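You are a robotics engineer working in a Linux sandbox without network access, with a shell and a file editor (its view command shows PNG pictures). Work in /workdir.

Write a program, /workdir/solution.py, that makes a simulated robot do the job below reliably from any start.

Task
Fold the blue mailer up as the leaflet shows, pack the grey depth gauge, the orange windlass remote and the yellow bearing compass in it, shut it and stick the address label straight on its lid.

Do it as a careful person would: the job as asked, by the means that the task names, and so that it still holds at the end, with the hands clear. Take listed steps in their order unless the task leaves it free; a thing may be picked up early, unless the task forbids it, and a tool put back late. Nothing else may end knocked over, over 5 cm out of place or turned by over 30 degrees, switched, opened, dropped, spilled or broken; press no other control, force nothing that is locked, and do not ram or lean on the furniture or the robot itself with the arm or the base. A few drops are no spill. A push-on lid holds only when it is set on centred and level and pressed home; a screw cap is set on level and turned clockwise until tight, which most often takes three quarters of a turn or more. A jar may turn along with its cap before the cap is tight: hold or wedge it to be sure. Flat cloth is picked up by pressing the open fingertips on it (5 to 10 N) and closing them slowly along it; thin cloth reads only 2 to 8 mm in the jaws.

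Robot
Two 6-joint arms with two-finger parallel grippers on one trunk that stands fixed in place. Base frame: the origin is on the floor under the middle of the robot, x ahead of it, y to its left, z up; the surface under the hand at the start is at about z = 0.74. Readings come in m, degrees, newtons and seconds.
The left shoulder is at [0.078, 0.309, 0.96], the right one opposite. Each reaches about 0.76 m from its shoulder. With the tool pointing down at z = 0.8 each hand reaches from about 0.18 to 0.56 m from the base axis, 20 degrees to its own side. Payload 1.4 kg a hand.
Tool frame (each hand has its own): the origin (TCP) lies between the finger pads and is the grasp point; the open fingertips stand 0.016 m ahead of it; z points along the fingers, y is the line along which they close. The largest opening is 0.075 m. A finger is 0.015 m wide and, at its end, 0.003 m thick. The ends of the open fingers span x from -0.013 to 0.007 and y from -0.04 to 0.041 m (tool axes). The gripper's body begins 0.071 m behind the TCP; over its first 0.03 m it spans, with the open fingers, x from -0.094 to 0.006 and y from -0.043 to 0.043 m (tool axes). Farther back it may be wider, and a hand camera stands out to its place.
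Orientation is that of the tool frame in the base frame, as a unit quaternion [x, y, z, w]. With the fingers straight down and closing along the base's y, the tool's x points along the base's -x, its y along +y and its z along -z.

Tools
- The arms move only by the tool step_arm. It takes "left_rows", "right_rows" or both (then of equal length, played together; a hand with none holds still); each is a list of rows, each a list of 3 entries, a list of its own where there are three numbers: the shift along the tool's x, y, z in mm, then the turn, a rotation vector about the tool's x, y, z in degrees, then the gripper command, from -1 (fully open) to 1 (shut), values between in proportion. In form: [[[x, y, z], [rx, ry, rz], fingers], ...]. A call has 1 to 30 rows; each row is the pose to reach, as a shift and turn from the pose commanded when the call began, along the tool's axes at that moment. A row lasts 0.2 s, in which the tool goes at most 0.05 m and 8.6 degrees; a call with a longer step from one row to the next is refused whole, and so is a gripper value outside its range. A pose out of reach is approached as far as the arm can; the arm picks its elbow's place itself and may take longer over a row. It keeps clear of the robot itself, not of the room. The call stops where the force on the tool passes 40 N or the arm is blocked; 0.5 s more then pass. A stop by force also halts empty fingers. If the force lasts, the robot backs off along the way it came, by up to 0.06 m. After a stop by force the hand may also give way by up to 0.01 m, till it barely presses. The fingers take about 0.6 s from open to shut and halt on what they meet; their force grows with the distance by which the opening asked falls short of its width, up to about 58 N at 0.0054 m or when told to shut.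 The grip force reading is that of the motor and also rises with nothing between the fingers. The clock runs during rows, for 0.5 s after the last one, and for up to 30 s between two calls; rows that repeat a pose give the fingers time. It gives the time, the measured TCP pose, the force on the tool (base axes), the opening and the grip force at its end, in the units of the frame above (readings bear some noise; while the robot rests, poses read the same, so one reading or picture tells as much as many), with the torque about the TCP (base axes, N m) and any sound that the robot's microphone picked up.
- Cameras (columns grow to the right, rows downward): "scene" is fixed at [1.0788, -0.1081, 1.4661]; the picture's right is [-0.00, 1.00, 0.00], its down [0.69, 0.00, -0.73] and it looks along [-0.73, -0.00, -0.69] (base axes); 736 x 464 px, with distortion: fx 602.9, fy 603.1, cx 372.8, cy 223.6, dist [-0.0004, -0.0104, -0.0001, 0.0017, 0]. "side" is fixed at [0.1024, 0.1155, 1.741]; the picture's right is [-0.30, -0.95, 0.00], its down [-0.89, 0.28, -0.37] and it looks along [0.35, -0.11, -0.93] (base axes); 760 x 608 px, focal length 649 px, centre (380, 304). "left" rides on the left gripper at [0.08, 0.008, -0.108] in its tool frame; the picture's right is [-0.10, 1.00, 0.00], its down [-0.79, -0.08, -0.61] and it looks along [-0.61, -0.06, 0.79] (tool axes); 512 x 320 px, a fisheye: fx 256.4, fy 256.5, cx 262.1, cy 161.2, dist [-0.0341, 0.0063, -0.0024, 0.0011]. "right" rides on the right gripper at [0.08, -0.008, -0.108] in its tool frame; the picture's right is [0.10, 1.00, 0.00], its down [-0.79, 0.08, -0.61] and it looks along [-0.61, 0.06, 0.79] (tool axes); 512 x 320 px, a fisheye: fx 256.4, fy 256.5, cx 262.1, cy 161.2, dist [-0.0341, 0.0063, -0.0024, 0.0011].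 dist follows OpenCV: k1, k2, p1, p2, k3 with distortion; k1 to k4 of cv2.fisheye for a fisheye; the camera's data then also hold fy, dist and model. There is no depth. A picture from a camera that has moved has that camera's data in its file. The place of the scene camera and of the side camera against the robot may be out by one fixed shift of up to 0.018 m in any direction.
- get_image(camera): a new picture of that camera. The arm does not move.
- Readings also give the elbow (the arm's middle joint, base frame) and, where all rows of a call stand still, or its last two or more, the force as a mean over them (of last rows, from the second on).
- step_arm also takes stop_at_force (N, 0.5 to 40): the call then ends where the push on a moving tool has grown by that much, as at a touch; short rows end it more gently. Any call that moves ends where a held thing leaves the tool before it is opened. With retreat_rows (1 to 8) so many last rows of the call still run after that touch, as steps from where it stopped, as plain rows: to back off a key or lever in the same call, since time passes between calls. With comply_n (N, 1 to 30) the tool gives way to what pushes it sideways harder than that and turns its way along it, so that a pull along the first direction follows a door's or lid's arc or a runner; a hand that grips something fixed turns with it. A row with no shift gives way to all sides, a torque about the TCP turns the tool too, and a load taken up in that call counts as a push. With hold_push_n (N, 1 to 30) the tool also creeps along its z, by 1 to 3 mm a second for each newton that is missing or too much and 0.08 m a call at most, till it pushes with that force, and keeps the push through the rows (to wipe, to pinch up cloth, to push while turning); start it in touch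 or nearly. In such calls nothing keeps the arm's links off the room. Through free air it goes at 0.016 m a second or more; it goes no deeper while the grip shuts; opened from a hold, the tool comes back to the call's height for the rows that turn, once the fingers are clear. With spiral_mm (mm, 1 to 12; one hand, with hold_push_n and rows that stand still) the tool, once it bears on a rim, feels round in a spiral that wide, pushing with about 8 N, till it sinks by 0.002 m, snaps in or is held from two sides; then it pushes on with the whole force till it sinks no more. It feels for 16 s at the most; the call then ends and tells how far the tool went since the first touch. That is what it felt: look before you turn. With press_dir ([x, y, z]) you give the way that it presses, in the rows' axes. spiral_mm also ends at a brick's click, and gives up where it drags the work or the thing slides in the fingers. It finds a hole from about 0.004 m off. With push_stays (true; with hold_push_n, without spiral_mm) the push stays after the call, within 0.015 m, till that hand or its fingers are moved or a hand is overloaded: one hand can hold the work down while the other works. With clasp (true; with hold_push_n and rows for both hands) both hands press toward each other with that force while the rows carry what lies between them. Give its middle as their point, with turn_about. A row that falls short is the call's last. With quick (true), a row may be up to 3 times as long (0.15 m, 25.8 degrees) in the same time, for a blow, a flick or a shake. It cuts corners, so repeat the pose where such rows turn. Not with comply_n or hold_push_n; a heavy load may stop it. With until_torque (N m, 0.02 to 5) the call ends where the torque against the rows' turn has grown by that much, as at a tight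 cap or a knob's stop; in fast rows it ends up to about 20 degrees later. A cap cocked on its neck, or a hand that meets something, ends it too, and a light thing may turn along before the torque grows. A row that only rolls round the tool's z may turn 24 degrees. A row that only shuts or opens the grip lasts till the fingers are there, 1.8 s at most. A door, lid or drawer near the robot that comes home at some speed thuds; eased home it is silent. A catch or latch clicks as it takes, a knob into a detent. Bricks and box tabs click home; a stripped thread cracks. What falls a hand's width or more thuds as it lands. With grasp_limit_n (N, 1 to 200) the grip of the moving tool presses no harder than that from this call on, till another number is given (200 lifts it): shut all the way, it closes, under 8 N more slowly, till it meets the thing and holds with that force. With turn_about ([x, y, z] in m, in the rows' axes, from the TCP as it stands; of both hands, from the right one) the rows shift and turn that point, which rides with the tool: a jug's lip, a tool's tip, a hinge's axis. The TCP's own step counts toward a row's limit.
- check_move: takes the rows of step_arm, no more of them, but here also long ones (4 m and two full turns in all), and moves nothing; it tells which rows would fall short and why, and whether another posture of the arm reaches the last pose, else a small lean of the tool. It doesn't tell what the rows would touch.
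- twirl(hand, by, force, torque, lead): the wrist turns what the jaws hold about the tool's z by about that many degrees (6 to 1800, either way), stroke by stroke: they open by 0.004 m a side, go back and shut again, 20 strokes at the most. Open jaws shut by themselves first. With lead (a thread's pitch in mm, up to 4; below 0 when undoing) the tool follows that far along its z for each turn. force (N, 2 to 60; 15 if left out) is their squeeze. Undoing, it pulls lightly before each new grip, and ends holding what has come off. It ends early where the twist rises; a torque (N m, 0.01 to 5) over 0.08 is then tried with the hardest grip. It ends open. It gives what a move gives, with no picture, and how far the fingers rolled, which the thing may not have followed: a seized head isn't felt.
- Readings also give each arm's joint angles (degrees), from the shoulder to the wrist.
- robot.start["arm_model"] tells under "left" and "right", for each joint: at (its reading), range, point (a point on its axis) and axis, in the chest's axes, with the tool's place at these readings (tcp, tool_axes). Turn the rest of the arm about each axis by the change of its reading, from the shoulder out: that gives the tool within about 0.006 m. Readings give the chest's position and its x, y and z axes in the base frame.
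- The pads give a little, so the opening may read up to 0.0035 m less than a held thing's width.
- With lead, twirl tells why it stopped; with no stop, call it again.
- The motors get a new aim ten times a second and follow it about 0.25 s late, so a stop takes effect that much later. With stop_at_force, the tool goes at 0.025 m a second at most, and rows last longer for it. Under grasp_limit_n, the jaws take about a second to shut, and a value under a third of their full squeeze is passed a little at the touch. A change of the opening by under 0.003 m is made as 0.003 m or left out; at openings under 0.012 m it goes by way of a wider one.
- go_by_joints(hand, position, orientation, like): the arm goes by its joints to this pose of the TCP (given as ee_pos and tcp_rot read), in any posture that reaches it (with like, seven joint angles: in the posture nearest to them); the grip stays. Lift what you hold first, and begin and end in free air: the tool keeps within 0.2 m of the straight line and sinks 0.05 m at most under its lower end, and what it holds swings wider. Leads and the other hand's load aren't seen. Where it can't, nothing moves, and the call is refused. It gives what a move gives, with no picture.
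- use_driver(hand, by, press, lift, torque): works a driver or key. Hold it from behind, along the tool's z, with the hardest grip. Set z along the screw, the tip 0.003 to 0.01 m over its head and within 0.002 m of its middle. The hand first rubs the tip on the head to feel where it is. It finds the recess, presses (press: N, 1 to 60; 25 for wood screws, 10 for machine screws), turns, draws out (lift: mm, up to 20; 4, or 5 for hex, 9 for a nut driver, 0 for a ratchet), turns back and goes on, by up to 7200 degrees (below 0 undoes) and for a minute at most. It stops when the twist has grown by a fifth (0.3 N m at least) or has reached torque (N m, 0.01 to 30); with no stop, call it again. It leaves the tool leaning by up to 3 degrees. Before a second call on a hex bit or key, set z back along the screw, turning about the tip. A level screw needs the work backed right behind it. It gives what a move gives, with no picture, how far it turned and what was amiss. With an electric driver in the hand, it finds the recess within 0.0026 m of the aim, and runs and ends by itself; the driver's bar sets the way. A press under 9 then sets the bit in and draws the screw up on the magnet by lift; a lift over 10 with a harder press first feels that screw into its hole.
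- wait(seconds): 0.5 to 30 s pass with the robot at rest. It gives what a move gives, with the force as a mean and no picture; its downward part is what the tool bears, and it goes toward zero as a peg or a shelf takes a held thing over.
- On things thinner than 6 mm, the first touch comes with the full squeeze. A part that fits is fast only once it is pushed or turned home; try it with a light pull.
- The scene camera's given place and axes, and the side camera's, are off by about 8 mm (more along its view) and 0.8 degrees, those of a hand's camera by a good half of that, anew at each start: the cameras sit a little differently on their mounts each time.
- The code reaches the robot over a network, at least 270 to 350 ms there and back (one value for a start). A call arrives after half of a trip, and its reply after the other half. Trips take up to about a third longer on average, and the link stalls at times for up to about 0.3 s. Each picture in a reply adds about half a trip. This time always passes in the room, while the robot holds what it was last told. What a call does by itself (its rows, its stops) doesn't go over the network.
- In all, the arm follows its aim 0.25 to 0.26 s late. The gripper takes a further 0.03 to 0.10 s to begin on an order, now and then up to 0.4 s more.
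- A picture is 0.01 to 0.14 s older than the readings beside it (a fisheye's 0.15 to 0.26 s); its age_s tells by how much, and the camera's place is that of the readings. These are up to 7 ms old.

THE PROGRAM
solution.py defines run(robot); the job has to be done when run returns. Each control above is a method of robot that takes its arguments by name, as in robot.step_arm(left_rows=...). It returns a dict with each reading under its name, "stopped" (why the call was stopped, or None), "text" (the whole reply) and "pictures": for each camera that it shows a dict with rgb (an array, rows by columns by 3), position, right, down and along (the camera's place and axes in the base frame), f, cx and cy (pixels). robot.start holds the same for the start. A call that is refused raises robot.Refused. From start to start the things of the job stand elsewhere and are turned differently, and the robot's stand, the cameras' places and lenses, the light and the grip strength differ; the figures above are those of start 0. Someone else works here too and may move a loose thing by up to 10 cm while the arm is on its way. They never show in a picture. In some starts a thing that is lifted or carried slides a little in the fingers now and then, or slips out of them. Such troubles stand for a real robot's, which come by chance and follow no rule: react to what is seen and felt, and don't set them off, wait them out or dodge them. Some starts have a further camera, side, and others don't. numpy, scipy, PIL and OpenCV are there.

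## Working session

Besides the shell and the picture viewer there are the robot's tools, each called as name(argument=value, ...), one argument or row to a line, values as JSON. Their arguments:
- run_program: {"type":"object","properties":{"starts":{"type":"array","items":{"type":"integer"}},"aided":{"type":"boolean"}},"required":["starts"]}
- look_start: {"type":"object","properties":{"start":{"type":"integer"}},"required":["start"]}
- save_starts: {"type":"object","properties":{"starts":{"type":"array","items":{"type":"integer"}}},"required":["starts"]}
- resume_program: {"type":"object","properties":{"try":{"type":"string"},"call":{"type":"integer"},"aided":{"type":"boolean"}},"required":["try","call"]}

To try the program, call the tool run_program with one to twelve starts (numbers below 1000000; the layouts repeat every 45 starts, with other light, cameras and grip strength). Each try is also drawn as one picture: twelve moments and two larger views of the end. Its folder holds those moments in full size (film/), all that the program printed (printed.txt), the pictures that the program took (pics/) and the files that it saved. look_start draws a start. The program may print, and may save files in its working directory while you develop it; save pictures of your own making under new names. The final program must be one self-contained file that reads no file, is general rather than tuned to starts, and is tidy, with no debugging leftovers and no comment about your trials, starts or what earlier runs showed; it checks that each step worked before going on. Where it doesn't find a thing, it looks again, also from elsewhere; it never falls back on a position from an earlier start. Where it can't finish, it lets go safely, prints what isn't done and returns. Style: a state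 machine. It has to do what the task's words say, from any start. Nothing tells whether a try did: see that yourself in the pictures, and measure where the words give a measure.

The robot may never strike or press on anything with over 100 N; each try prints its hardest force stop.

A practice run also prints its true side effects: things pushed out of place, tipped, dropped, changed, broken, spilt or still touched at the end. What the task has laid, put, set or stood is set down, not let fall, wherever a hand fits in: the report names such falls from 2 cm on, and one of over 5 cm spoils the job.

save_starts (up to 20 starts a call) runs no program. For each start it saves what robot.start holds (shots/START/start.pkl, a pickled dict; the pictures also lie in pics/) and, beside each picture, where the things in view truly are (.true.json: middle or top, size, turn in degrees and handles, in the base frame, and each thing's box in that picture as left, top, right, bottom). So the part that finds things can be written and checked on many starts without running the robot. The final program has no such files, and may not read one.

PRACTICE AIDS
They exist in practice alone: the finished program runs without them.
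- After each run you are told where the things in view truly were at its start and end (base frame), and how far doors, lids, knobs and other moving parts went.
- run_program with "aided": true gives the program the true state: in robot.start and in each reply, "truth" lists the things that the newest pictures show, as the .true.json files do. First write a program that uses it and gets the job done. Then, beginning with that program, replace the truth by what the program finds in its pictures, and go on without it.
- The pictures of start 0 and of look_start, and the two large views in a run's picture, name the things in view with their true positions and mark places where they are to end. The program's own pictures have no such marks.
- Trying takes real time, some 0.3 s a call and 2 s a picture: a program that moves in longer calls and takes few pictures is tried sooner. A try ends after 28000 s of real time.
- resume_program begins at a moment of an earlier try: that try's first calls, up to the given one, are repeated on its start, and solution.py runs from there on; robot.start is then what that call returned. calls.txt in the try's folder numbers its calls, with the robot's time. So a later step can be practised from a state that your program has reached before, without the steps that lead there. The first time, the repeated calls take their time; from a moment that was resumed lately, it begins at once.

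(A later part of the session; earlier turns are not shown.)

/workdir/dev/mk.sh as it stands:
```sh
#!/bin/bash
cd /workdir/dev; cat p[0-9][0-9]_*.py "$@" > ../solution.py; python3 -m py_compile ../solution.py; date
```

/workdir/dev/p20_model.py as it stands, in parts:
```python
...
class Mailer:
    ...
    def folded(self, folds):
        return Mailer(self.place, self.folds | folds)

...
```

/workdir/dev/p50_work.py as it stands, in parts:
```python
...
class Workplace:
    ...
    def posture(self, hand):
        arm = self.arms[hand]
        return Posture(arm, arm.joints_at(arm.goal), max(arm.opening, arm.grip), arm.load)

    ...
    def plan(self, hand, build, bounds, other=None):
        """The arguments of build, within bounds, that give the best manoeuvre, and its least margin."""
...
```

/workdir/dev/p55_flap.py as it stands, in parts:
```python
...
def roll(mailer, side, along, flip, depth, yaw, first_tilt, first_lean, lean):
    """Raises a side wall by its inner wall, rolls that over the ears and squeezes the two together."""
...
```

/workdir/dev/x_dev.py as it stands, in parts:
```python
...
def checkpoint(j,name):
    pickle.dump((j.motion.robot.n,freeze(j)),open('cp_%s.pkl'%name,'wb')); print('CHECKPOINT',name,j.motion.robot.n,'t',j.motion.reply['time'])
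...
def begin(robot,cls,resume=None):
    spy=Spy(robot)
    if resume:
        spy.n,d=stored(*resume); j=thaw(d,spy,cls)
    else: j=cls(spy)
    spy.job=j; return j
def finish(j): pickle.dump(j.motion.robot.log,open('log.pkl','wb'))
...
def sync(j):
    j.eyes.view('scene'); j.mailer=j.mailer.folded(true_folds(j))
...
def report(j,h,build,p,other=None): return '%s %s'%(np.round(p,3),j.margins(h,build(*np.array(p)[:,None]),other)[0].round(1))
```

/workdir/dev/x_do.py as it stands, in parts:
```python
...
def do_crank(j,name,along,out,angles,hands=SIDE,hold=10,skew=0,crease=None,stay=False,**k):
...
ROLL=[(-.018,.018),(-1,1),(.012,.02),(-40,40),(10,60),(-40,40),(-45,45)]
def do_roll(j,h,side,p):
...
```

```bash
cd /workdir/dev && cat x_dev.py x_do.py e16.py e17.py lib.py t3.py last.py zoom.py; ls ../tries 2>/dev/null | tail -5; ls ..
```

```text
# ---- development harness
import pickle, glob, os, time
np.set_printoptions(precision=3,suppress=True,linewidth=200)
class Spy:
    def __init__(s,robot,n=0): s.r=robot; s.n=n; s.truth=robot.start.get('truth') or []; s.log=[]; s.job=None; s.tag=''
    def __getattr__(s,k):
        a=getattr(s.r,k)
        if k in('start','Refused') or not callable(a): return a
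        def f(**kw):
            r=a(**kw); s.n+=1; s.truth=r.get('truth') or s.truth
            if k=='get_image' and s.job:
                j=s.job; s.log.append(dict(n=s.n,tag=s.tag,cam=kw['camera'],pic=r['pictures'][kw['camera']],truth=s.truth,state=freeze(j)))
            elif r.get('stopped') or any(w in r.get('text','') for w in('out of reach','sound','click','heard')): print('  !!',s.n,r.get('stopped'),[l[:150] for l in r['text'].split('\n') if not l.startswith(('left_','right_','chest','time'))])
            return r
        return f
def freeze(j):
    def plain(o):
        if isinstance(o,dict): return {k:plain(v) for k,v in o.items() if k not in('robot','pictures','truth','arm_model','random')}
        if isinstance(o,(list,tuple)): return type(o)(plain(v) for v in o)
        if type(o).__name__ in('Arm','Motion','Eyes','Room','Mailer','Linkage','Job','Workplace','Thing','Label') or o is j: return dict(__cls=type(o).__name__,**plain({k:v for k,v in o.__dict__.items() if not(k=='arms' and o is not j)}))
        if isinstance(o,np.ndarray): return o.copy()
        return o
    return plain(j)
def thaw(d,robot,cls=None):
    def build(o):
        if isinstance(o,dict) and '__cls' in o:
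            x=object.__new__(cls if o is d and cls else globals()[o['__cls']]); x.__dict__.update({k:build(v) for k,v in o.items() if k!='__cls'}); return x
        if isinstance(o,dict): return {k:build(v) for k,v in o.items()}
        if isinstance(o,(list,tuple)): return type(o)(build(v) for v in o)
        return o.copy() if isinstance(o,np.ndarray) else o
    j=build(d); j.motion.arms=j.eyes.arms=j.arms; j.motion.robot=j.eyes.robot=robot; j.random=np.random.default_rng(1)
    return j
SHORT=lambda n:n.replace('blue mailer ','').replace('lid wing','wing').replace('wall top','top').replace(' wall','').replace('lid tuck','tuck').replace('tuck flap','tuck')
def true_folds(j): return {SHORT(t['name']):t['now'] for t in j.motion.robot.truth if 'now' in t}
def brief(F): return ' '.join('%s=%.0f'%(k.replace('right ','R').replace('left ','L').replace(' ear','E'),v) for k,v in F.items() if abs(v)>=1.5)
def say(j,tag,h=None):
    s=''
    if h:
        a=j.arms[h]; P=inverse(j.mailer.place)@a.pose
        s='%s tip %s op %.1f sq %.0f F %s'%(h[0],(carry(P,(0,0,0.016))*1000).round(1),a.opening*1000,a.squeeze,(j.mailer.place[:3,:3].T@a.force).round())
    m=[t for t in j.motion.robot.truth if t['name']=='blue mailer']
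    print(j.motion.robot.n,tag,s,'|',brief(true_folds(j)),'|',*((m[0]['centre'],m[0]['yaw']+90,m[0]['tilt']) if m and 'lag' not in tag else ()))
def checkpoint(j,name):
    pickle.dump((j.motion.robot.n,freeze(j)),open('cp_%s.pkl'%name,'wb')); print('CHECKPOINT',name,j.motion.robot.n,'t',j.motion.reply['time'])
def stored(run,name):
    if isinstance(name,int): return [(l['n'],l['state']) for l in pickle.load(open(glob.glob('/workdir/runs/%s*/log.pkl'%run)[0],'rb')) if l['n']==name][0]
    return pickle.load(open(glob.glob('/workdir/runs/%s*/cp_%s.pkl'%(run,name))[0],'rb'))
def begin(robot,cls,resume=None):
    spy=Spy(robot)
    if resume:
        spy.n,d=stored(*resume); j=thaw(d,spy,cls)
    else: j=cls(spy)
    spy.job=j; return j
def finish(j): pickle.dump(j.motion.robot.log,open('log.pkl','wb'))
def load(run,name):
    class R: start={}
    n,d=stored(run,name); return thaw(d,Spy(R(),n))

def sync(j):
    j.eyes.view('scene'); j.mailer=j.mailer.folded(true_folds(j))
def pause(j,s):
    while s>0: j.motion.take(j.motion.robot.wait(seconds=min(s,30))); s-=30

MN='ik own other things table card'.split()
def report(j,h,build,p,other=None): return '%s %s'%(np.round(p,3),j.margins(h,build(*np.array(p)[:,None]),other)[0].round(1))
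PUSH_ANGLES=[(-180,180),(-50,50),(-45,45)]*2
def best_hand(j,build,bounds,hands=SIDE,bonus=lambda p:0):
    R=[(h,*j.plan(h,build,bounds)) for h in hands]
    h,p,s=max(R,key=lambda r:min(r[2],0.8)+bonus(r[1])); print('  plan',h,report(j,h,build,p)); return h,p
def errs(j):
    T=true_folds(j); return ' '.join('%s %.0f/%.0f'%(k,j.mailer.folds[k],v) for k,v in T.items() if abs(v-j.mailer.folds[k])>1.5)
def see(j,cams,*a,**k):
    f=j.look(cams,*a,**k); print('  look',cams,'q %.2f'%f.quality,j.mailer.place[:2,3].round(4),errs(j)); return f
def arrive(j,h,make,**k):
    s=make()['hover'][0]; j.travel(h,s.pose,s.opening); see(j,[h],**k); M=make()
    j.motion.move(h,M['hover']); j.motion.settle([h]); return M
def clear(j,h):
    if j.arms[h].pose[2,3]<0.93: j.park(h)
def do_pinch(j,name,along,hands=SIDE,hold=10):
    build=lambda *p:edge_pinch(j.mailer,name,*p)
    h,p=best_hand(j,build,[along,(-1,1),(-35,35),(25,60)],hands,lambda p:p[3]/60); clear(j,OTHER[h])
    M=arrive(j,h,lambda:build(*p))
    j.motion.move(h,M['land'],speed=0.006)
    j.motion.move(h,M['squeeze'],grasp_limit_n=8)
    j.motion.move(h,M['lift'],grasp_limit_n=8,rate=3); say(j,'lift',h)
    if hold: j.motion.wait(hold)
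    j.motion.move(h,M['leave'],grasp_limit_n=200)
    j.mailer=j.mailer.folded({name:0.6*(j.mailer.folds[name]+p[3])-5}); see(j,[h,'scene'],folds={name:8}); say(j,'pinched '+name); return h
def plan_hold(j,h,states,other,panels=('floor',),u=(-.05,.05),v=(-.09,.09)):
    build=lambda *p:bear_down([j.mailer.folded(s.folds) for s in states],panels,*p)
    p,s=j.plan(h,build,[u,v,(-180,180),(-40,40)],other); print('  hold',h,report(j,h,build,p,other))
    return build(*p),s
def with_helper(j,build,bounds,S,hands,**k):
    best=None
    for h in hands:
        o=OTHER[h]; p,s=j.plan(h,build,bounds)
        if s<0 and best: continue
        H,sh=plan_hold(j,o,S,j.sweep(h,build(*p)),**k)
        if sh<0.7: p,s=j.plan(h,build,bounds,j.sweep(o,H)); H,sh=plan_hold(j,o,S,j.sweep(h,build(*p)),**k)
        print('  plan',h,report(j,h,build,p,j.sweep(o,H)))
        if best is None or min(s,sh)>best[0]: best=(min(s,sh),h,p,H)
        if best[0]>0.7: break
    _,h,p,H=best; clear(j,h); o=OTHER[h]
    j.travel(o,H['hover'][0].pose,0.04,settle=False); j.motion.move(o,H['land'],speed=0.008)
    return h,p,H
def watch(j,h,steps,tag,boost=1,adapt=True,**k):
    for st in steps:
        b=j.motion.bear(h,[st],boost,**k)
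        if adapt: boost=b
        j.eyes.view('scene'); say(j,'%s [%s] lag %.1f boost %.2f'%(tag,brief({n:st.card.folds[n] for n in st.touch}) if st.card else '',1000*apart(j.arms[h].pose,st.pose)[0],b),h)
    return boost
def do_push(j,name,along,angles,hands=SIDE,hold=10,**k):
    S=lambda:[j.mailer.folded({name:a}) for a in [j.mailer.folds[name]]+[a for a in angles[:-1] if a>j.mailer.folds[name]+5]+[angles[-1]]]
    build=lambda *p:push(S(),name,*p)
    h,p,H=with_helper(j,build,[along,(.012,.02)]+PUSH_ANGLES,S(),hands,**k)
    M=arrive(j,h,lambda:build(*p),folds={name:3})
    j.motion.move(h,M['enter'],speed=0.012)
    b=j.motion.bear(h,M['fold'],speed=0.008); b=watch(j,h,M['fold'][-1:],'push',b,speed=0.008)
    j.motion.wait(hold)
    j.motion.move(h,[s.boosted(b) for s in M['leave']],speed=0.015)
    j.mailer=j.mailer.folded({name:angles[-1]}); see(j,[h,'scene'],folds={name:8}); say(j,'pushed '+name)
    j.motion.move(OTHER[h],H['leave']); return h
def do_crank(j,name,along,out,angles,hands=SIDE,hold=10,skew=0,crease=None,stay=False,**k):
    crease=crease or name
    S=lambda:[j.mailer.folded({crease:a}) for a in [j.mailer.folds[crease]]+[a for a in angles if a>j.mailer.folds[crease]+skew or a==angles[-1]]]
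    build=lambda *p:crank(S(),name,*p,skew=skew,press=0)
    h,p,H=with_helper(j,build,[along,out,(-180,180),(-1,1)],S(),hands,**k)
    M=arrive(j,h,lambda:build(*p),folds={name:3,crease:3}); G=25 if crease==name else 50
    j.motion.move(h,M['enter'],speed=0.012); j.motion.move(h,M['shut'],grasp_limit_n=G)
    top=int(np.argmax([s.card.folds[crease] for s in M['fold']]))+1
    j.motion.move(h,M['fold'][:top],grasp_limit_n=G); j.motion.wait(hold); j.eyes.view('scene'); say(j,'top',h)
    if stay:
        s=M['fold'][top-1]; j.mailer=s.card; j.motion.move(h,Step(s.pose,CARD,-6*Z,told=0),grasp_limit_n=G); j.motion.move(OTHER[h],H['leave'][:1]+[Step(shift(0,0,0.02)@H['leave'][0].pose,0.04)]); return h
    j.motion.move(h,M['fold'][top:]+M['ease'],grasp_limit_n=G); j.motion.move(h,M['leave'],grasp_limit_n=200,speed=0.015)
    j.mailer=j.mailer.folded({crease:angles[-1]}); see(j,[h,'scene'],folds={crease:8}); say(j,'cranked '+crease)
    j.motion.move(OTHER[h],H['leave']); return h
ROLL=[(-.018,.018),(-1,1),(.012,.02),(-40,40),(10,60),(-40,40),(-45,45)]
def do_roll(j,h,side,p):
    M=arrive(j,h,lambda:roll(j.mailer,side,*p),folds={side+' inner':3})
    j.motion.move(h,M['enter'],speed=0.012)
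    watch(j,h,M['lift'],'lift',1,False,speed=0.008)
    j.motion.move(h,M['spread'],speed=0.004); watch(j,h,M['stand'],'stand',1,False,speed=0.006); j.motion.wait(8)
    watch(j,h,M['over'],'over',1,False,speed=0.004)
    watch(j,h,M['down'],'down',1,False,speed=0.004,grasp_limit_n=25)
    watch(j,h,M['shut'],'shut',grasp_limit_n=25)
    s=M['shut'][0]
    watch(j,h,[Step(shift(0,0,-d)@s.pose,s.opening,-f*Z,told=0) for d,f in ((0.002,5),(0.004,10),(0.004,20))],'press',1,False,grasp_limit_n=25)
    watch(j,h,[s],'hard',grasp_limit_n=200)
    j.motion.move(h,M['leave'],grasp_limit_n=200,speed=0.015); j.mailer=M['shut'][0].card; see(j,[h,'scene']); say(j,'rolled')
def run(robot):
    j=begin(robot,Workplace,('018','survey'))
    try:
        j.room.add('feeder',frame(turn(Z,37),(0.533+0.031-0.013,-0.335+0.023,0.777)),(0.06,0.06,0.038))
        for s in SIDE: do_pinch(j,s+' inner',(-.012,.012))
        for s in SIDE:
            do_pinch(j,s+' back ear',(.075,.104))
            do_push(j,s+' back ear',(.075,.104),(35,55,75,95,115,132,148,88),panels=('floor','back','lid'),u=(-.05,.24))
        checkpoint(j,'backears')
        do_pinch(j,'front',(-.085,.085))
        do_push(j,'front',(-.085,.085),(40,55,70,90,110,130,145,158,92)); checkpoint(j,'front')
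        for s in SIDE: do_crank(j,s+' front ear',(-.112,-.085),(.02,.045),(30,60,90,120,147,120,88),panels=('floor','back','lid'),u=(-.05,.24))
        checkpoint(j,'ears')
        sync(j)
        build=lambda *p:roll(j.mailer,'right',*p)
        h,p,H=with_helper(j,build,ROLL,[j.mailer],['right'])
        do_roll(j,h,'right',p)
        j.motion.move(OTHER[h],H['leave']); checkpoint(j,'rolled')
    finally: finish(j)
def run(robot):
    j=begin(robot,Workplace,('030',185))
    try:
        j.room.add('board',frame(turn(Z,-4),(0.53,0.275,0.755)),(0.14,0.08,0.015))
        sync(j); j.park('right')
        for s in ('right',): do_crank(j,s+' front ear',(-.112,-.085),(.02,.045),(30,60,90,120,147,120,88),hands=[s,OTHER[s]],panels=('floor','back','lid'),u=(-.05,.24))
        checkpoint(j,'ears')
        sync(j)
        build=lambda *p:roll(j.mailer,'right',*p)
        h,p,H=with_helper(j,build,ROLL,[j.mailer],['right'])
        do_roll(j,h,'right',p)
        j.motion.move(OTHER[h],H['leave']); checkpoint(j,'rolled')
    finally: finish(j)
from util import *
import time
for f in sorted(glob.glob('/workdir/dev/p[0-9][0-9]_*.py')): exec(compile(open(f).read(),f,'exec'))
def true_mailer(T):
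    m=[t for t in T if t['name']=='blue mailer'][0]
    F={}
    for t in T:
        if 'now' in t:
            n=t['name'].replace('blue mailer ','').replace('lid wing','wing').replace('wall top','top').replace(' wall','').replace('lid tuck','tuck').replace('tuck flap','tuck'); F[n]=t['now']
    return Mailer(frame(turn(Z,m['yaw']+90),(m['centre'][0],m['centre'][1],0.74)),F)
def overlay(view,mailer,scale=1,im=None):
    im=cv2.resize(view.rgb,None,fx=scale,fy=scale,interpolation=cv2.INTER_CUBIC) if im is None else im
    i,p,o,b=visible_edges(view,mailer.frames())
    for a,bb in zip((view.project(p)+0.5)*scale-0.5,b): cv2.circle(im,tuple(int(v) for v in a.round()),0 if scale<2 else 1,(255,0,255) if bb else (255,255,0),-1)
    return im
def tile(ims,n,name='a'):
    h=max(i.shape[0] for i in ims); w=max(i.shape[1] for i in ims)
    ims=[np.pad(i,((0,h-i.shape[0]),(0,w-i.shape[1]),(0,0))) for i in ims]
    while len(ims)%n: ims.append(0*ims[0])
    save(name,np.vstack([np.hstack(ims[j:j+n]) for j in range(0,len(ims),n)]))
exec(open('/workdir/dev/x_dev.py').read())
from lib import *
exec(open('x_do.py').read())
j=load('031','ears')
print(j.mailer.folds)
j.mailer=j.mailer.folded({'left front ear':-14,'left inner':17})
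name='left front ear'
for skew,A in ((0,(-14,30,60,100,52)),(0,(52,90,120,147,88)),(35,(-14,60,90,120,147,88))):
  S=[j.mailer.folded({name:a}) for a in A]
  for h in SIDE: print(skew,A,end=''); best_hand(j,lambda *p:crank(S,name,*p,skew=skew,press=0),[(-.112,-.085),(.02,.045),(-180,180),(-1,1)],[h])
j.mailer=S[-1]
for A in ((0,20,40,60,32),(32,50,70,92,92),(0,30,60,92,92)):
  S=[j.mailer.folded({'back':a}) for a in A]
  print(A,end=''); best_hand(j,lambda *p:crank(S,'right back ear',*p,press=0),[(.075,.115),(.015,.045),(-180,180),(-1,1)],['right'])
j.mailer=S[-1]
best_hand(j,lambda *p:roll(j.mailer,'left',*p),ROLL,['left'])
from util import *
import sys
d=sorted(glob.glob('../runs/*'))[-1]
L=pickle.load(open(d+'/log.pkl','rb'))
sel=eval('L['+sys.argv[1]+']') if len(sys.argv)>1 else L
ims=[]
for l in sel:
    im=l['pic']['rgb']
    if l['cam'] in('scene','side'):
        p=proj(l['pic'],np.array([0.39,-0.04,0.8])); x=int(np.clip(p[0]-200,0,im.shape[1]-400)); y=int(np.clip(p[1]-125,0,im.shape[0]-250)); im=im[y:y+250,x:x+400]
    im=cv2.resize(im,(640,400),interpolation=cv2.INTER_CUBIC); cv2.putText(im,str(l['tag']),(5,20),0,0.6,(0,255,0),2); ims.append(im)
n=3 if len(ims)>4 else 2
while len(ims)%n: ims.append(0*ims[0])
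save('a',gam(np.vstack([np.hstack(ims[j:j+n]) for j in range(0,len(ims),n)]),0.8))
from util import *
import sys
d=sorted(glob.glob('../runs/*'))[-1]
L=pickle.load(open(d+'/log.pkl','rb'))
sel=eval('L['+sys.argv[1]+']') if len(sys.argv)>1 else L
ims=[]
for l in sel:
    im=l['pic']['rgb']
    if l['cam'] in('scene','side'):
        p=proj(l['pic'],np.array([0.39,-0.04,0.8])); x=int(np.clip(p[0]-160,0,im.shape[1]-320)); y=int(np.clip(p[1]-100,0,im.shape[0]-200)); im=im[y:y+200,x:x+320]
    else: im=im[40:240,96:416]
    im=cv2.resize(im,(512,320),interpolation=cv2.INTER_CUBIC); cv2.putText(im,str(l['tag']),(5,20),0,0.6,(0,255,0),2); ims.append(im)
n=3 if len(ims)>4 else 2
while len(ims)%n: ims.append(0*ims[0])
save('a',gam(np.vstack([np.hstack(ims[j:j+n]) for j in range(0,len(ims),n)]),0.75))
__pycache__
dev
pics
runs
shots
solution.py
start0
v
```

View /workdir/start0/pics/000_scene.png

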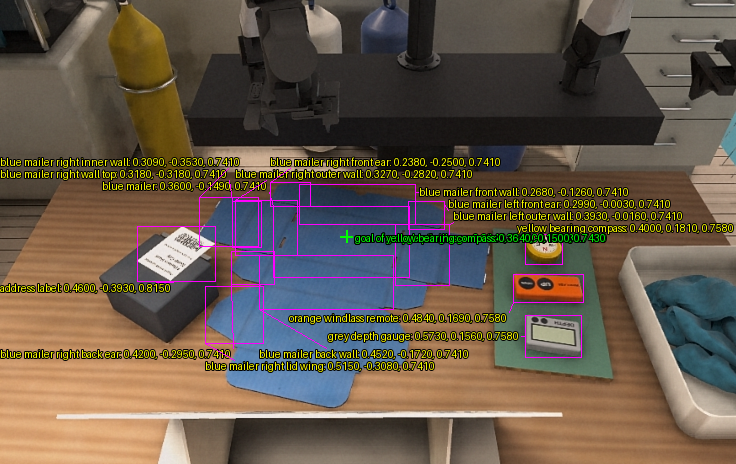

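View /workdir/start0/pics/000_side.png

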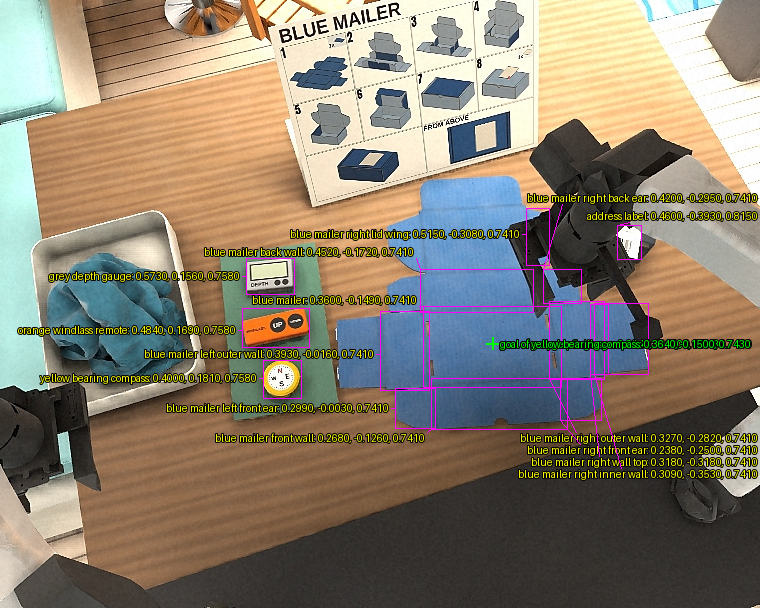

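```bash
cd /workdir; ls runs v shots | head -120; cat runs/031*/printed.txt | tail -40
```

```text
runs:
004_start0
005_start14
006_start14
007_start14
008_start14
009_start14
010_start14
011_start14
012_start14
013_start14
014_start14
015_start14
016_start14
017_start0
017_start14
017_start17
018_start14
019_start14
020_start14
021_start14
022_start14
023_start14
024_start14
025_start14
026_start14
027_start14
028_start14
029_start14
030_start14
031_start14

shots:
0
1
10
11
12
13
14
15
16
17
18
19
2
20
21
22
23
24
25
26
27
28
29
3
30
31
32
33
34
35
36
37
38
39
4
40
41
42
43
44
45
46
47
5
6
7
8
9
90
91

v:
a.png
avg.png
b.png
blank.png
g.png
g2.png
leaf.png
m0.png
m10.png
rect.png
  hold left [  0.2     0.06  -67.186 -28.019] [2.7 2.  1.7 2.  2.  2.  3.4]
  plan right [ -0.101   0.036 -76.176   0.113] [1.6 2.  2.  2.  2.  1.5 1.6 1.7]
  look ['right'] q 0.63 [ 0.386 -0.027] 
198 top r tip [-42.1 -71.8  41. ] op 2.3 sq 25 F [ 2. -1. -0.] | RfrontE=146 front=89 LbackE=86 RbackE=87 | [0.398, -0.028, 0.742] 15.0 0
  look ['right', 'scene'] q 0.63 [ 0.385 -0.029] 
203 cranked right front ear  | RfrontE=87 LbackE=86 front=88 RbackE=87 | [0.398, -0.028, 0.742] 15.0 0
CHECKPOINT ears 204 t 488.6
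  hold left [  0.015   0.074 -66.09  -37.728] [4.1 2.  1.7 2.  2.  1.6 2.8]
  plan right [ -0.018  -0.363   0.017 -22.638  37.548 -40.     -5.028] [3.7 2.  1.4 0.2 0.2 0.1 0.7]
  look ['right'] q 0.72 [ 0.387 -0.026] left front ear 0/-14
218 lift [Rinner=13] lag 10.3 boost 1.00 r tip [ -22.3 -251.1    2.3] op 0.0 sq 42 F [-5. -5.  4.] | Rinner=13 LbackE=86 LfrontE=-14 front=88 Linner=17 |
220 lift [Router=6 Rtop=6 Rinner=19] lag 7.8 boost 1.99 r tip [ -22.5 -241.3   22.5] op 0.0 sq 41 F [-2. -2. -1.] | Rinner=22 Rtop=4 LbackE=86 LfrontE=-14 front=88 Linner=17 |
222 lift [Router=16 Rtop=10 Rinner=48] lag 6.1 boost 1.58 r tip [ -17.6 -190.2   71.6] op 0.0 sq 41 F [-1. -2. -1.] | Rinner=58 Rtop=13 LbackE=86 LfrontE=-14 Router=10 RfrontE=87 front=88 |
224 lift [Router=32 Rtop=12 Rinner=50] lag 5.3 boost 1.26 r tip [ -18.3 -162.5   92.1] op 0.0 sq 42 F [ 0. -1. -0.] | Rinner=63 Rtop=13 LbackE=86 LfrontE=-14 RfrontE=87 Router=26 front=88 |
226 lift [Router=50 Rtop=14 Rinner=50] lag 4.4 boost 0.99 r tip [ -20.1 -131.3  103.9] op 0.0 sq 41 F [-1. -2.  0.] | Rinner=69 Rtop=12 LbackE=86 RfrontE=87 LfrontE=-14 Router=40 front=88 |
228 lift [Router=70 Rtop=16 Rinner=50] lag 3.9 boost 0.72 r tip [-19.7 -93.7 104.9] op 0.0 sq 41 F [-1. -2.  1.] | Rinner=72 Rtop=11 LbackE=86 RfrontE=87 LfrontE=-14 Router=59 front=88 |
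230 lift [Router=88 Rtop=22 Rinner=50] lag 4.0 boost 0.46 r tip [-19.6 -58.5  90.6] op 0.0 sq 42 F [-3. -1.  2.] | Rinner=76 Rtop=11 RfrontE=88 LbackE=86 Router=79 LfrontE=-14 front=88 |
233 over [Router=90 Rtop=30 Rinner=50] lag 3.8 boost 0.38 r tip [-14.2 -92.8  82.7] op 72.2 sq 0 F [ 0. -2.  1.] | Rinner=59 Rtop=5 RfrontE=87 Router=61 LbackE=86 LfrontE=-14 front=88 |
235 over [Router=90 Rtop=44 Rinner=50] lag 7.8 boost 0.43 r tip [-14.1 -95.2  74.2] op 72.2 sq 1 F [ 0. -1.  3.] | Rinner=76 RfrontE=87 Rtop=7 Router=54 LbackE=86 LfrontE=-14 front=88 |
237 over [Router=90 Rtop=55 Rinner=55] lag 11.1 boost 0.34 r tip [-14.1 -97.   61.1] op 66.1 sq 1 F [ 0. -2.  4.] | Rinner=108 RfrontE=87 Rtop=10 Router=49 LbackE=86 LfrontE=-14 front=88 |
239 down [Router=90 Rtop=60 Rinner=60] lag 24.5 boost 0.81 r tip [ -14.  -104.3   59.1] op 49.0 sq 2 F [-2. -5.  6.] | Rinner=110 RfrontE=90 Rtop=10 Router=49 LbackE=86 LfrontE=-14 front=88 |
241 down [Router=90 Rtop=66 Rinner=66] lag 28.2 boost 1.58 r tip [ -13.8 -107.3   57.6] op 44.1 sq 4 F [-2. -4.  9.] | Rinner=110 RfrontE=85 Rtop=10 Router=46 LbackE=86 LfrontE=-14 front=88 |
243 down [Router=90 Rtop=72 Rinner=72] lag 32.5 boost 2.11 r tip [ -13.2 -114.8   52.1] op 37.2 sq 2 F [-0. -5. 10.] | Rinner=114 RfrontE=83 Router=36 Rtop=10 LbackE=86 LfrontE=-14 front=88 RbackE=87 |
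245 down [Router=90 Rtop=78 Rinner=78] lag 33.9 boost 2.20 r tip [ -13.1 -118.    49.8] op 33.1 sq 21 F [-1. -3. 13.] | Rinner=115 RfrontE=82 Router=32 Rtop=10 LbackE=86 LfrontE=-14 front=88 RbackE=87 |
247 down [Router=90 Rtop=84 Rinner=84] lag 33.8 boost 2.20 r tip [ -13.1 -118.4   49.7] op 32.7 sq 22 F [-1. -2. 15.] | Rinner=115 RfrontE=82 Router=32 Rtop=10 LbackE=86 LfrontE=-14 front=88 RbackE=87 |
249 shut [Router=90 Rtop=90 Rinner=90] lag 32.9 boost 1.00 r tip [ -13.3 -119.3   49.3] op 32.7 sq 22 F [-0. -2. 16.] | Rinner=115 RfrontE=82 Router=31 Rtop=10 LbackE=86 LfrontE=-14 front=88 RbackE=87 |
251 shut [Router=90 Rtop=90 Rinner=90] lag 32.8 boost 1.00 r tip [ -13.3 -119.3   49.2] op 32.7 sq 21 F [-1. -1. 16.] | Rinner=115 RfrontE=82 Router=31 Rtop=10 LbackE=86 LfrontE=-14 front=88 RbackE=87 |
253 press [] lag 33.3 boost 2.20 r tip [ -13.6 -118.9   48.1] op 32.7 sq 21 F [-3. -2. 20.] | Rinner=115 RfrontE=81 Router=31 Rtop=10 LbackE=86 LfrontE=-14 front=88 RbackE=87 |
255 press [] lag 34.4 boost 1.64 r tip [ -13.5 -118.9   47.3] op 32.7 sq 21 F [-1. -2. 26.] | Rinner=115 RfrontE=81 Router=30 Rtop=10 LbackE=86 LfrontE=-14 front=88 RbackE=87 |
257 press [] lag 30.1 boost 1.25 r tip [ -17.6 -119.7   41. ] op 32.7 sq 22 F [-1. -2. 33.] | Rinner=115 RfrontE=81 Router=30 Rtop=10 LbackE=86 LfrontE=-14 front=88 RbackE=87 |
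259 hard [Router=90 Rtop=90 Rinner=90] lag 33.7 boost 1.00 r tip [ -13.1 -120.1   49.6] op 31.9 sq 53 F [-2.  0. 14.] | Rinner=110 RfrontE=80 Router=30 Rtop=16 LbackE=86 LfrontE=-14 front=88 RbackE=87 |
  look ['right', 'scene'] q 0.56 [ 0.387 -0.026] right inner 90/81 right top 90/5 right front ear 88/82 right outer 90/50 left front ear 0/-14 front 88/84
262 rolled  | Rinner=81 Rtop=5 RfrontE=82 Router=50 LbackE=86 LfrontE=-14 front=84 | [0.4, -0.027, 0.741] 16.0 0
CHECKPOINT rolled 263 t 566.9
```

```bash
cd /workdir/dev && cat > e18.py <<'EOF'
def run(robot):
    j=begin(robot,Workplace,('031','ears'))
    try:
        sync(j); j.mailer=j.mailer.folded({'left front ear':-14,'left inner':17,'right inner':13})
        K=dict(panels=('floor','back','lid'),u=(-.05,.24))
        do_crank(j,'left front ear',(-.112,-.085),(.02,.045),(60,90,120,147,120,88),skew=35,hands=['left','right'],**K)
        checkpoint(j,'ears4'); sync(j)
        do_crank(j,'right back ear',(.075,.115),(.015,.045),(20,40,60,32),hands=['right'],crease='back',hold=5)
        sync(j)
        do_crank(j,'right back ear',(.075,.115),(.015,.045),(50,70,92,92),hands=['right'],crease='back',stay=True,hold=1)
        checkpoint(j,'held'); sync(j)
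        build=lambda *p:roll(j.mailer,'left',*p)
        p,s=j.plan('left',build,ROLL,j.posture('right')); print(report(j,'left',build,p,j.posture('right')))
        do_roll(j,'left','left',p)
        checkpoint(j,'rolled')
    finally: finish(j)
EOF
./mk.sh x_dev.py x_do.py e18.py
```

```text
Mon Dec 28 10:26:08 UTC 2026
```

resume_program(
  try="031_start14",
  call=204,
  aided=true,
)

```text
start 14: the program ran to its end; ended at 738 s after 123 calls; force stops 0; side effects: ml box right front ear is still touched; ml box right back ear is still touched; picture: runs/032_start14/film.png
truly, at the start (base frame, m): blue mailer middle [0.394, -0.033, 0.741], turned -76.0 degrees; grey depth gauge middle [0.628, 0.269, 0.758], turned -97.0 degrees; blue mailer inside top [0.397, -0.032, 0.743], turned -76.0 degrees; orange windlass remote middle [0.538, 0.275, 0.758], turned -90.0 degrees; yellow bearing compass middle [0.454, 0.281, 0.758], turned -94.0 degrees; address label middle [0.533, -0.335, 0.815], turned -53.0 degrees; blue mailer front wall middle [0.302, -0.057, 0.741], turned to 0.0 degrees (shut 90.0, open 0.0); blue mailer right front ear middle [0.334, -0.18, 0.741], turned to -0.0 degrees (shut 90.0, open 0.0); blue mailer right outer wall middle [0.427, -0.166, 0.741], turned to 0.0 degrees (shut 90.0, open 0.0); blue mailer right wall top middle [0.436, -0.202, 0.741], turned to 0.0 degrees (shut 90.0, open 0.0); blue mailer right inner wall middle [0.445, -0.237, 0.741], turned to 0.0 degrees (shut 90.0, open 0.0); blue mailer left front ear middle [0.271, 0.067, 0.741], turned to -0.0 degrees (shut 90.0, open 0.0); blue mailer right back ear middle [0.516, -0.134, 0.741], turned to 0.0 degrees (shut 90.0, open 0.0); blue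 mailer back wall middle [0.486, -0.01, 0.741], turned to -0.0 degrees (shut 90.0, open 0.0); blue mailer left outer wall middle [0.36, 0.099, 0.741], turned to 0.0 degrees (shut 90.0, open 0.0); blue mailer left wall top middle [0.351, 0.135, 0.741], turned to 0.0 degrees (shut 90.0, open 0.0)
truly, at the end (base frame, m): blue mailer middle [0.389, -0.04, 0.741], turned -74.0 degrees; grey depth gauge middle [0.628, 0.269, 0.758], turned -97.0 degrees; blue mailer inside top [0.393, -0.039, 0.743], turned -74.0 degrees; orange windlass remote middle [0.538, 0.275, 0.758], turned -90.0 degrees; yellow bearing compass middle [0.454, 0.281, 0.758], turned -94.0 degrees; address label middle [0.533, -0.335, 0.815], turned -53.0 degrees; blue mailer left inner wall middle [0.357, 0.07, 0.813], turned to 74.2 degrees (shut 90.0, open 0.0); blue mailer right back ear middle [0.454, -0.127, 0.777], turned to 86.8 degrees (shut 90.0, open 0.0); blue mailer right front ear middle [0.383, -0.149, 0.775], turned to 82.6 degrees (shut 90.0, open 0.0); blue mailer right outer wall middle [0.427, -0.172, 0.742], turned to 0.2 degrees (shut 90.0, open 0.0); blue mailer left wall top middle [0.349, 0.099, 0.798], turned to 33.4 degrees (shut 90.0, open 0.0); blue mailer left front ear middle [0.327, 0.047, 0.775], turned to 87.4 degrees (shut 90.0, open 0.0); blue mailer left outer wall middle [0.355, 0.079, 0.768], turned to 51.8 degrees (shut 90.0, open 0.0); blue mailer left back ear middle [0.398, 0.068, 0.777], turned to 86.3 degrees (shut 90.0, open 0.0); blue mailer left lid wing middle [0.431, 0.094, 0.868], turned to 0.2 degrees (shut 90.0, open 0.0); blue mailer right wall top middle [0.437, -0.207, 0.742], turned to -0.9 degrees (shut 90.0, open 0.0)
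truly, parts that move: blue mailer front wall turns from 90 (shut) to 0 (open) degrees: 0 at the start, 0 to 89.1 on the way, 86.3 at the end; blue mailer right front ear turns from 90 (shut) to 0 (open) degrees: -0 at the start, -14.7 to 146.6 on the way, 82.6 at the end; blue mailer right outer wall turns from 90 (shut) to 0 (open) degrees: 0 at the start, 0 to 0.3 on the way, 0.2 at the end; blue mailer right wall top turns from 90 (shut) to 0 (open) degrees: 0 at the start, -0.9 to 0 on the way, -0.9 at the end; blue mailer right inner wall turns from 90 (shut) to 0 (open) degrees: 0 at the start, 0 to 13.5 on the way, 13.5 at the end; blue mailer left front ear turns from 90 (shut) to 0 (open) degrees: -0 at the start, -14 to 146.6 on the way, 87.4 at the end; blue mailer right back ear turns from 90 (shut) to 0 (open) degrees: 0 at the start, 0 to 100.5 on the way, 86.8 at the end; blue mailer back wall turns from 90 (shut) to 0 (open) degrees: -0 at the start, -0.1 to 83.3 on the way, 83 at the end
02.9  72.7] op 74.9 sq 0 F [-1.  2.  3.] | Ltop=15 Linner=57 RbackE=87 RfrontE=83 Louter=90 LfrontE=90 LbackE=90 |
302 over [Louter=90 Ltop=10 Linner=76] lag 5.2 boost 0.90 l tip [-3.9 97.6 65.9] op 63.8 sq 0 F [0. 1. 2.] | Ltop=16 Linner=71 RbackE=87 Louter=90 RfrontE=83 LfrontE=90 LbackE=90 |
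304 over [Louter=90 Ltop=10 Linner=88] lag 4.7 boost 0.93 l tip [-3.9 88.7 62. ] op 46.0 sq 0 F [-0.  0.  1.] | Ltop=15 Linner=86 RbackE=87 Louter=90 RfrontE=83 LfrontE=90 LbackE=90 |
306 down [Louter=90 Ltop=10 Linner=102] lag 2.6 boost 0.98 l tip [-4.1 86.2 55.7] op 42.9 sq 0 F [0. 1. 2.] | Ltop=14 Linner=97 Louter=90 RbackE=87 RfrontE=83 LfrontE=90 LbackE=90 |
308 down [Louter=90 Ltop=14 Linner=116] lag 3.1 boost 1.12 l tip [-3.9 88.3 49.1] op 36.1 sq 0 F [0. 0. 3.] | Ltop=14 Linner=113 Louter=90 RbackE=87 LfrontE=90 RfrontE=83 LbackE=90 |
310 down [Louter=90 Ltop=30 Linner=118] lag 3.3 boost 1.23 l tip [-3.9 92.4 42.5] op 25.8 sq 0 F [ 0. -0.  2.] | Linner=133 Ltop=13 Louter=90 LfrontE=90 RbackE=87 RfrontE=83 LbackE=90 |
312 down [Louter=90 Ltop=50 Linner=115] lag 5.7 boost 2.20 l tip [-3.7 94.7 40.8] op 19.0 sq 10 F [0. 1. 2.] | Linner=131 Ltop=28 Louter=90 LfrontE=90 RbackE=87 RfrontE=83 LbackE=90 |
314 shut [Louter=90 Ltop=90 Linner=90] lag 9.9 boost 1.00 l tip [-3.4 98.  39.4] op 12.2 sq 20 F [-1.  1.  4.] | Linner=126 Ltop=47 Louter=90 LfrontE=90 RbackE=87 RfrontE=83 LbackE=90 |
316 shut [Louter=90 Ltop=90 Linner=90] lag 9.6 boost 1.00 l tip [ -2.6 100.1  39. ] op 9.1 sq 20 F [1. 0. 1.] | Linner=123 Ltop=56 Louter=90 LfrontE=90 RbackE=87 RfrontE=83 LbackE=90 |
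318 press [] lag 9.7 boost 1.41 l tip [ -4.5 100.1  37.6] op 8.4 sq 21 F [-1.  2.  9.] | Linner=121 Ltop=59 Louter=90 LfrontE=90 RbackE=87 RfrontE=83 LbackE=90 |
320 press [] lag 10.7 boost 1.23 l tip [-5.8 99.9 36.8] op 8.4 sq 21 F [ 1.  1. 15.] | Linner=120 Ltop=60 Louter=90 LfrontE=90 RbackE=87 RfrontE=83 LbackE=90 |
322 press [] lag 8.3 boost 1.08 l tip [ -7.8 102.2  34. ] op 8.7 sq 21 F [-1.  2. 26.] | Linner=119 Ltop=60 Louter=90 LfrontE=90 RbackE=87 RfrontE=83 LbackE=90 |
324 hard [Louter=90 Ltop=90 Linner=90] lag 9.5 boost 1.00 l tip [ -2.3 100.3  38.8] op 8.4 sq 58 F [-2.  1.  2.] | Linner=119 Ltop=60 Louter=90 LfrontE=90 RbackE=87 RfrontE=83 LbackE=90 |
  look ['left', 'scene'] q 0.54 [ 0.377 -0.041] left inner 90/74 left top 90/33 left outer 90/52
327 rolled  | Linner=74 RbackE=87 RfrontE=83 Ltop=33 LfrontE=87 Louter=52 LbackE=86 | [0.389, -0.04, 0.741] 16.0 0
CHECKPOINT rolled 327 t 737.2
```

```bash
cd /workdir/dev && cat ../runs/032*/printed.txt | cut -c1-220 | head -50; python3 last.py "-13:-1"
```

```text
  hold right [   0.184   -0.071 -107.488   31.581] [0.7 2.  1.  2.  1.2 0.7 1.9]
  hold right [   0.179   -0.076 -108.328   28.119] [0.6 2.  0.8 2.  1.6 0.7 1. ]
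  plan left [-0.097  0.045 70.658 -0.729] [0.6 2.  1.6 2.  2.  0.9 0.6 1.8]
  hold left [  0.226   0.09  -86.071 -40.   ] [ 3.4  2.  -0.8 -0.2  2.   2.  -0.5]
  hold left [ 0.196  0.08  85.066 18.141] [0.5 2.  0.4 0.6 2.  1.8 1.1]
  plan right [-0.101  0.041 99.248 -1.   ] [2.5 2.  1.3 2.  2.  1.  1.2 1.6]
  look ['left'] q 0.71 [ 0.386 -0.029] 
221 top l tip [-39.1  59.6  36.3] op 2.3 sq 32 F [ 1. -1.  1.] | LfrontE=147 front=88 RbackE=87 LbackE=86 | [0.398, -0.03, 0.742] 16.0 0
  look ['left', 'scene'] q 0.65 [ 0.386 -0.031] left front ear 91/87 front 90/88
225 cranked left front ear  | LfrontE=87 RbackE=87 LbackE=86 Linner=17 front=88 | [0.398, -0.03, 0.742] 16.0 0
CHECKPOINT ears4 226 t 570.6
  hold left [  0.02    0.027 -85.02  -33.347] [6.  2.  1.7 2.  2.  1.7 2.8]
  plan right [ 0.101  0.045 -6.197  0.797] [0.8 2.  1.7 2.  0.7 0.7 0.7 2.1]
  look ['right'] q 0.83 [ 0.386 -0.03 ] right back ear 84/87
245 top r tip [  45.8 -104.1   55.4] op 2.3 sq 50 F [ 3.  0. -0.] | RbackE=84 back=55 RfrontE=87 LbackE=86 LfrontE=87 front=88 | [0.396, -0.03, 0.741] 15.0 0
  look ['right', 'scene'] q 0.69 [ 0.381 -0.032] 
249 cranked back  | RbackE=83 back=20 LfrontE=87 front=88 LbackE=86 RfrontE=87 | [0.393, -0.032, 0.741] 14.0 0
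  hold left [  0.002   0.044   1.334 -34.437] [5.4 1.5 1.  2.  2.  1.1 5.6]
  plan right [ 0.115  0.041 21.462  0.376] [-0.6 -3.  -3.  -3.  -3.  -3.  -0.5  2.6]
  look ['right'] q 0.17 [ 0.384 -0.031] right back ear 83/87 front 88/85 back 22/20
268 top r tip [  15.1 -108.4   48. ] op 1.9 sq 47 F [4. 0. 2.] | RbackE=87 RfrontE=83 LbackE=86 LfrontE=86 back=83 front=86 | [0.393, -0.039, 0.741] 16.0 0
CHECKPOINT held 270 t 662.3
[ -0.012   0.891   0.02   -6.198  17.54   -1.469 -17.533] [3.4 1.6 2.  1.8 1.9 0.  0.8]
  look ['left'] q 0.62 [ 0.383 -0.042] front 88/86
280 lift [Linner=16] lag 4.8 boost 1.00 l tip [ -8.3 241.8   1.5] op 0.0 sq 42 F [0. 2. 0.] | Linner=17 RbackE=87 RfrontE=83 Rinner=14 back=83 |
282 lift [Louter=7 Ltop=3 Linner=20] lag 3.6 boost 1.00 l tip [ -9.5 236.2  21.5] op 0.0 sq 42 F [ 0. -0. -1.] | Linner=22 RbackE=87 RfrontE=83 Ltop=3 Louter=4 Rinner=14 back=83 |
284 lift [Louter=18 Ltop=6 Linner=24] lag 3.9 boost 1.09 l tip [ -8.7 218.3  51.9] op 0.0 sq 42 F [-0.  0. -1.] | Linner=31 RbackE=87 RfrontE=83 Ltop=8 Louter=12 Rinner=14 back=83 |
286 lift [Louter=32 Ltop=8 Linner=28] lag 4.4 boost 1.21 l tip [ -8.7 190.7  79.3] op 0.0 sq 42 F [-0.  1. -1.] | Linner=37 RbackE=87 RfrontE=83 Ltop=12 Louter=24 LfrontE=86 Rinner=14 |
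288 lift [Louter=48 Ltop=8 Linner=30] lag 3.8 boost 0.96 l tip [ -9.1 158.8  99.6] op 0.0 sq 42 F [ 0.  2. -1.] | Linner=37 RbackE=87 RfrontE=83 Ltop=12 Louter=44 LfrontE=86 |
290 lift [Louter=64 Ltop=8 Linner=30] lag 3.0 boost 1.06 l tip [ -9.3 131.6 108.3] op 0.0 sq 42 F [0. 2. 1.] | Linner=32 RbackE=87 RfrontE=83 Ltop=9 Louter=63 LfrontE=86 |
293 stand [Louter=80 Ltop=8 Linner=30] lag 2.5 boost 0.82 l tip [ -4.3 134.9  94.4] op 74.9 sq 0 F [-1.  1.  0.] | RbackE=87 Linner=28 RfrontE=83 Ltop=6 Louter=82 LfrontE=89 LbackE=88 |
295 stand [Louter=90 Ltop=10 Linner=36] lag 3.3 boost 0.79 l tip [ -4.4 113.1  87.7] op 74.9 sq 0 F [-1.  2.  2.] | Ltop=11 RbackE=87 Linner=34 RfrontE=83 Louter=90 LfrontE=90 LbackE=90 |
297 stand [Louter=90 Ltop=10 Linner=48] lag 3.5 boost 0.89 l tip [ -4.2 107.9  82. ] op 74.9 sq 0 F [-0.  2.  1.] | Ltop=14 Linner=42 RbackE=87 RfrontE=83 Louter=90 LfrontE=90 LbackE=90 |
300 over [Louter=90 Ltop=10 Linner=62] lag 3.4 boost 0.85 l tip [ -4.7 102.9  72.7] op 74.9 sq 0 F [-1.  2.  3.] | Ltop=15 Linner=57 RbackE=87 RfrontE=83 Louter=90 LfrontE=90 LbackE=90 |
302 over [Louter=90 Ltop=10 Linner=76] lag 5.2 boost 0.90 l tip [-3.9 97.6 65.9] op 63.8 sq 0 F [0. 1. 2.] | Ltop=16 Linner=71 RbackE=87 Louter=90 RfrontE=83 LfrontE=90 LbackE=90 |
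304 over [Louter=90 Ltop=10 Linner=88] lag 4.7 boost 0.93 l tip [-3.9 88.7 62. ] op 46.0 sq 0 F [-0.  0.  1.] | Ltop=15 Linner=86 RbackE=87 Louter=90 RfrontE=83 LfrontE=90 LbackE=90 |
306 down [Louter=90 Ltop=10 Linner=102] lag 2.6 boost 0.98 l tip [-4.1 86.2 55.7] op 42.9 sq 0 F [0. 1. 2.] | Ltop=14 Linner=97 Louter=90 RbackE=87 RfrontE=83 LfrontE=90 LbackE=90 |
308 down [Louter=90 Ltop=14 Linner=116] lag 3.1 boost 1.12 l tip [-3.9 88.3 49.1] op 36.1 sq 0 F [0. 0. 3.] | Ltop=14 Linner=113 Louter=90 RbackE=87 LfrontE=90 RfrontE=83 LbackE=90 |
310 down [Louter=90 Ltop=30 Linner=118] lag 3.3 boost 1.23 l tip [-3.9 92.4 42.5] op 25.8 sq 0 F [ 0. -0.  2.] | Linner=133 Ltop=13 Louter=90 LfrontE=90 RbackE=87 RfrontE=83 LbackE=90 |
312 down [Louter=90 Ltop=50 Linner=115] lag 5.7 boost 2.20 l tip [-3.7 94.7 40.8] op 19.0 sq 10 F [0. 1. 2.] | Linner=131 Ltop=28 Louter=90 LfrontE=90 RbackE=87 RfrontE=83 LbackE=90 |
314 shut [Louter=90 Ltop=90 Linner=90] lag 9.9 boost 1.00 l tip [-3.4 98.  39.4] op 12.2 sq 20 F [-1.  1.  4.] | Linner=126 Ltop=47 Louter=90 LfrontE=90 RbackE=87 RfrontE=83 LbackE=90 |
316 shut [Louter=90 Ltop=90 Linner=90] lag 9.6 boost 1.00 l tip [ -2.6 100.1  39. ] op 9.1 sq 20 F [1. 0. 1.] | Linner=123 Ltop=56 Louter=90 LfrontE=90 RbackE=87 RfrontE=83 LbackE=90 |
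318 press [] lag 9.7 boost 1.41 l tip [ -4.5 100.1  37.6] op 8.4 sq 21 F [-1.  2.  9.] | Linner=121 Ltop=59 Louter=90 LfrontE=90 RbackE=87 RfrontE=83 LbackE=90 |
320 press [] lag 10.7 boost 1.23 l tip [-5.8 99.9 36.8] op 8.4 sq 21 F [ 1.  1. 15.] | Linner=120 Ltop=60 Louter=90 LfrontE=90 RbackE=87 RfrontE=83 LbackE=90 |
322 press [] lag 8.3 boost 1.08 l tip [ -7.8 102.2  34. ] op 8.7 sq 21 F [-1.  2. 26.] | Linner=119 Ltop=60 Louter=90 LfrontE=90 RbackE=87 RfrontE=83 LbackE=90 |
324 hard [Louter=90 Ltop=90 Linner=90] lag 9.5 boost 1.00 l tip [ -2.3 100.3  38.8] op 8.4 sq 58 F [-2.  1.  2.] | Linner=119 Ltop=60 Louter=90 LfrontE=90 RbackE=87 RfrontE=83 LbackE=90 |
  look ['left', 'scene'] q 0.54 [ 0.377 -0.041] left inner 90/74 left top 90/33 left outer 90/52
327 rolled  | Linner=74 RbackE=87 RfrontE=83 Ltop=33 LfrontE=87 Louter=52 LbackE=86 | [0.389, -0.04, 0.741] 16.0 0
CHECKPOINT rolled 327 t 737.2
```

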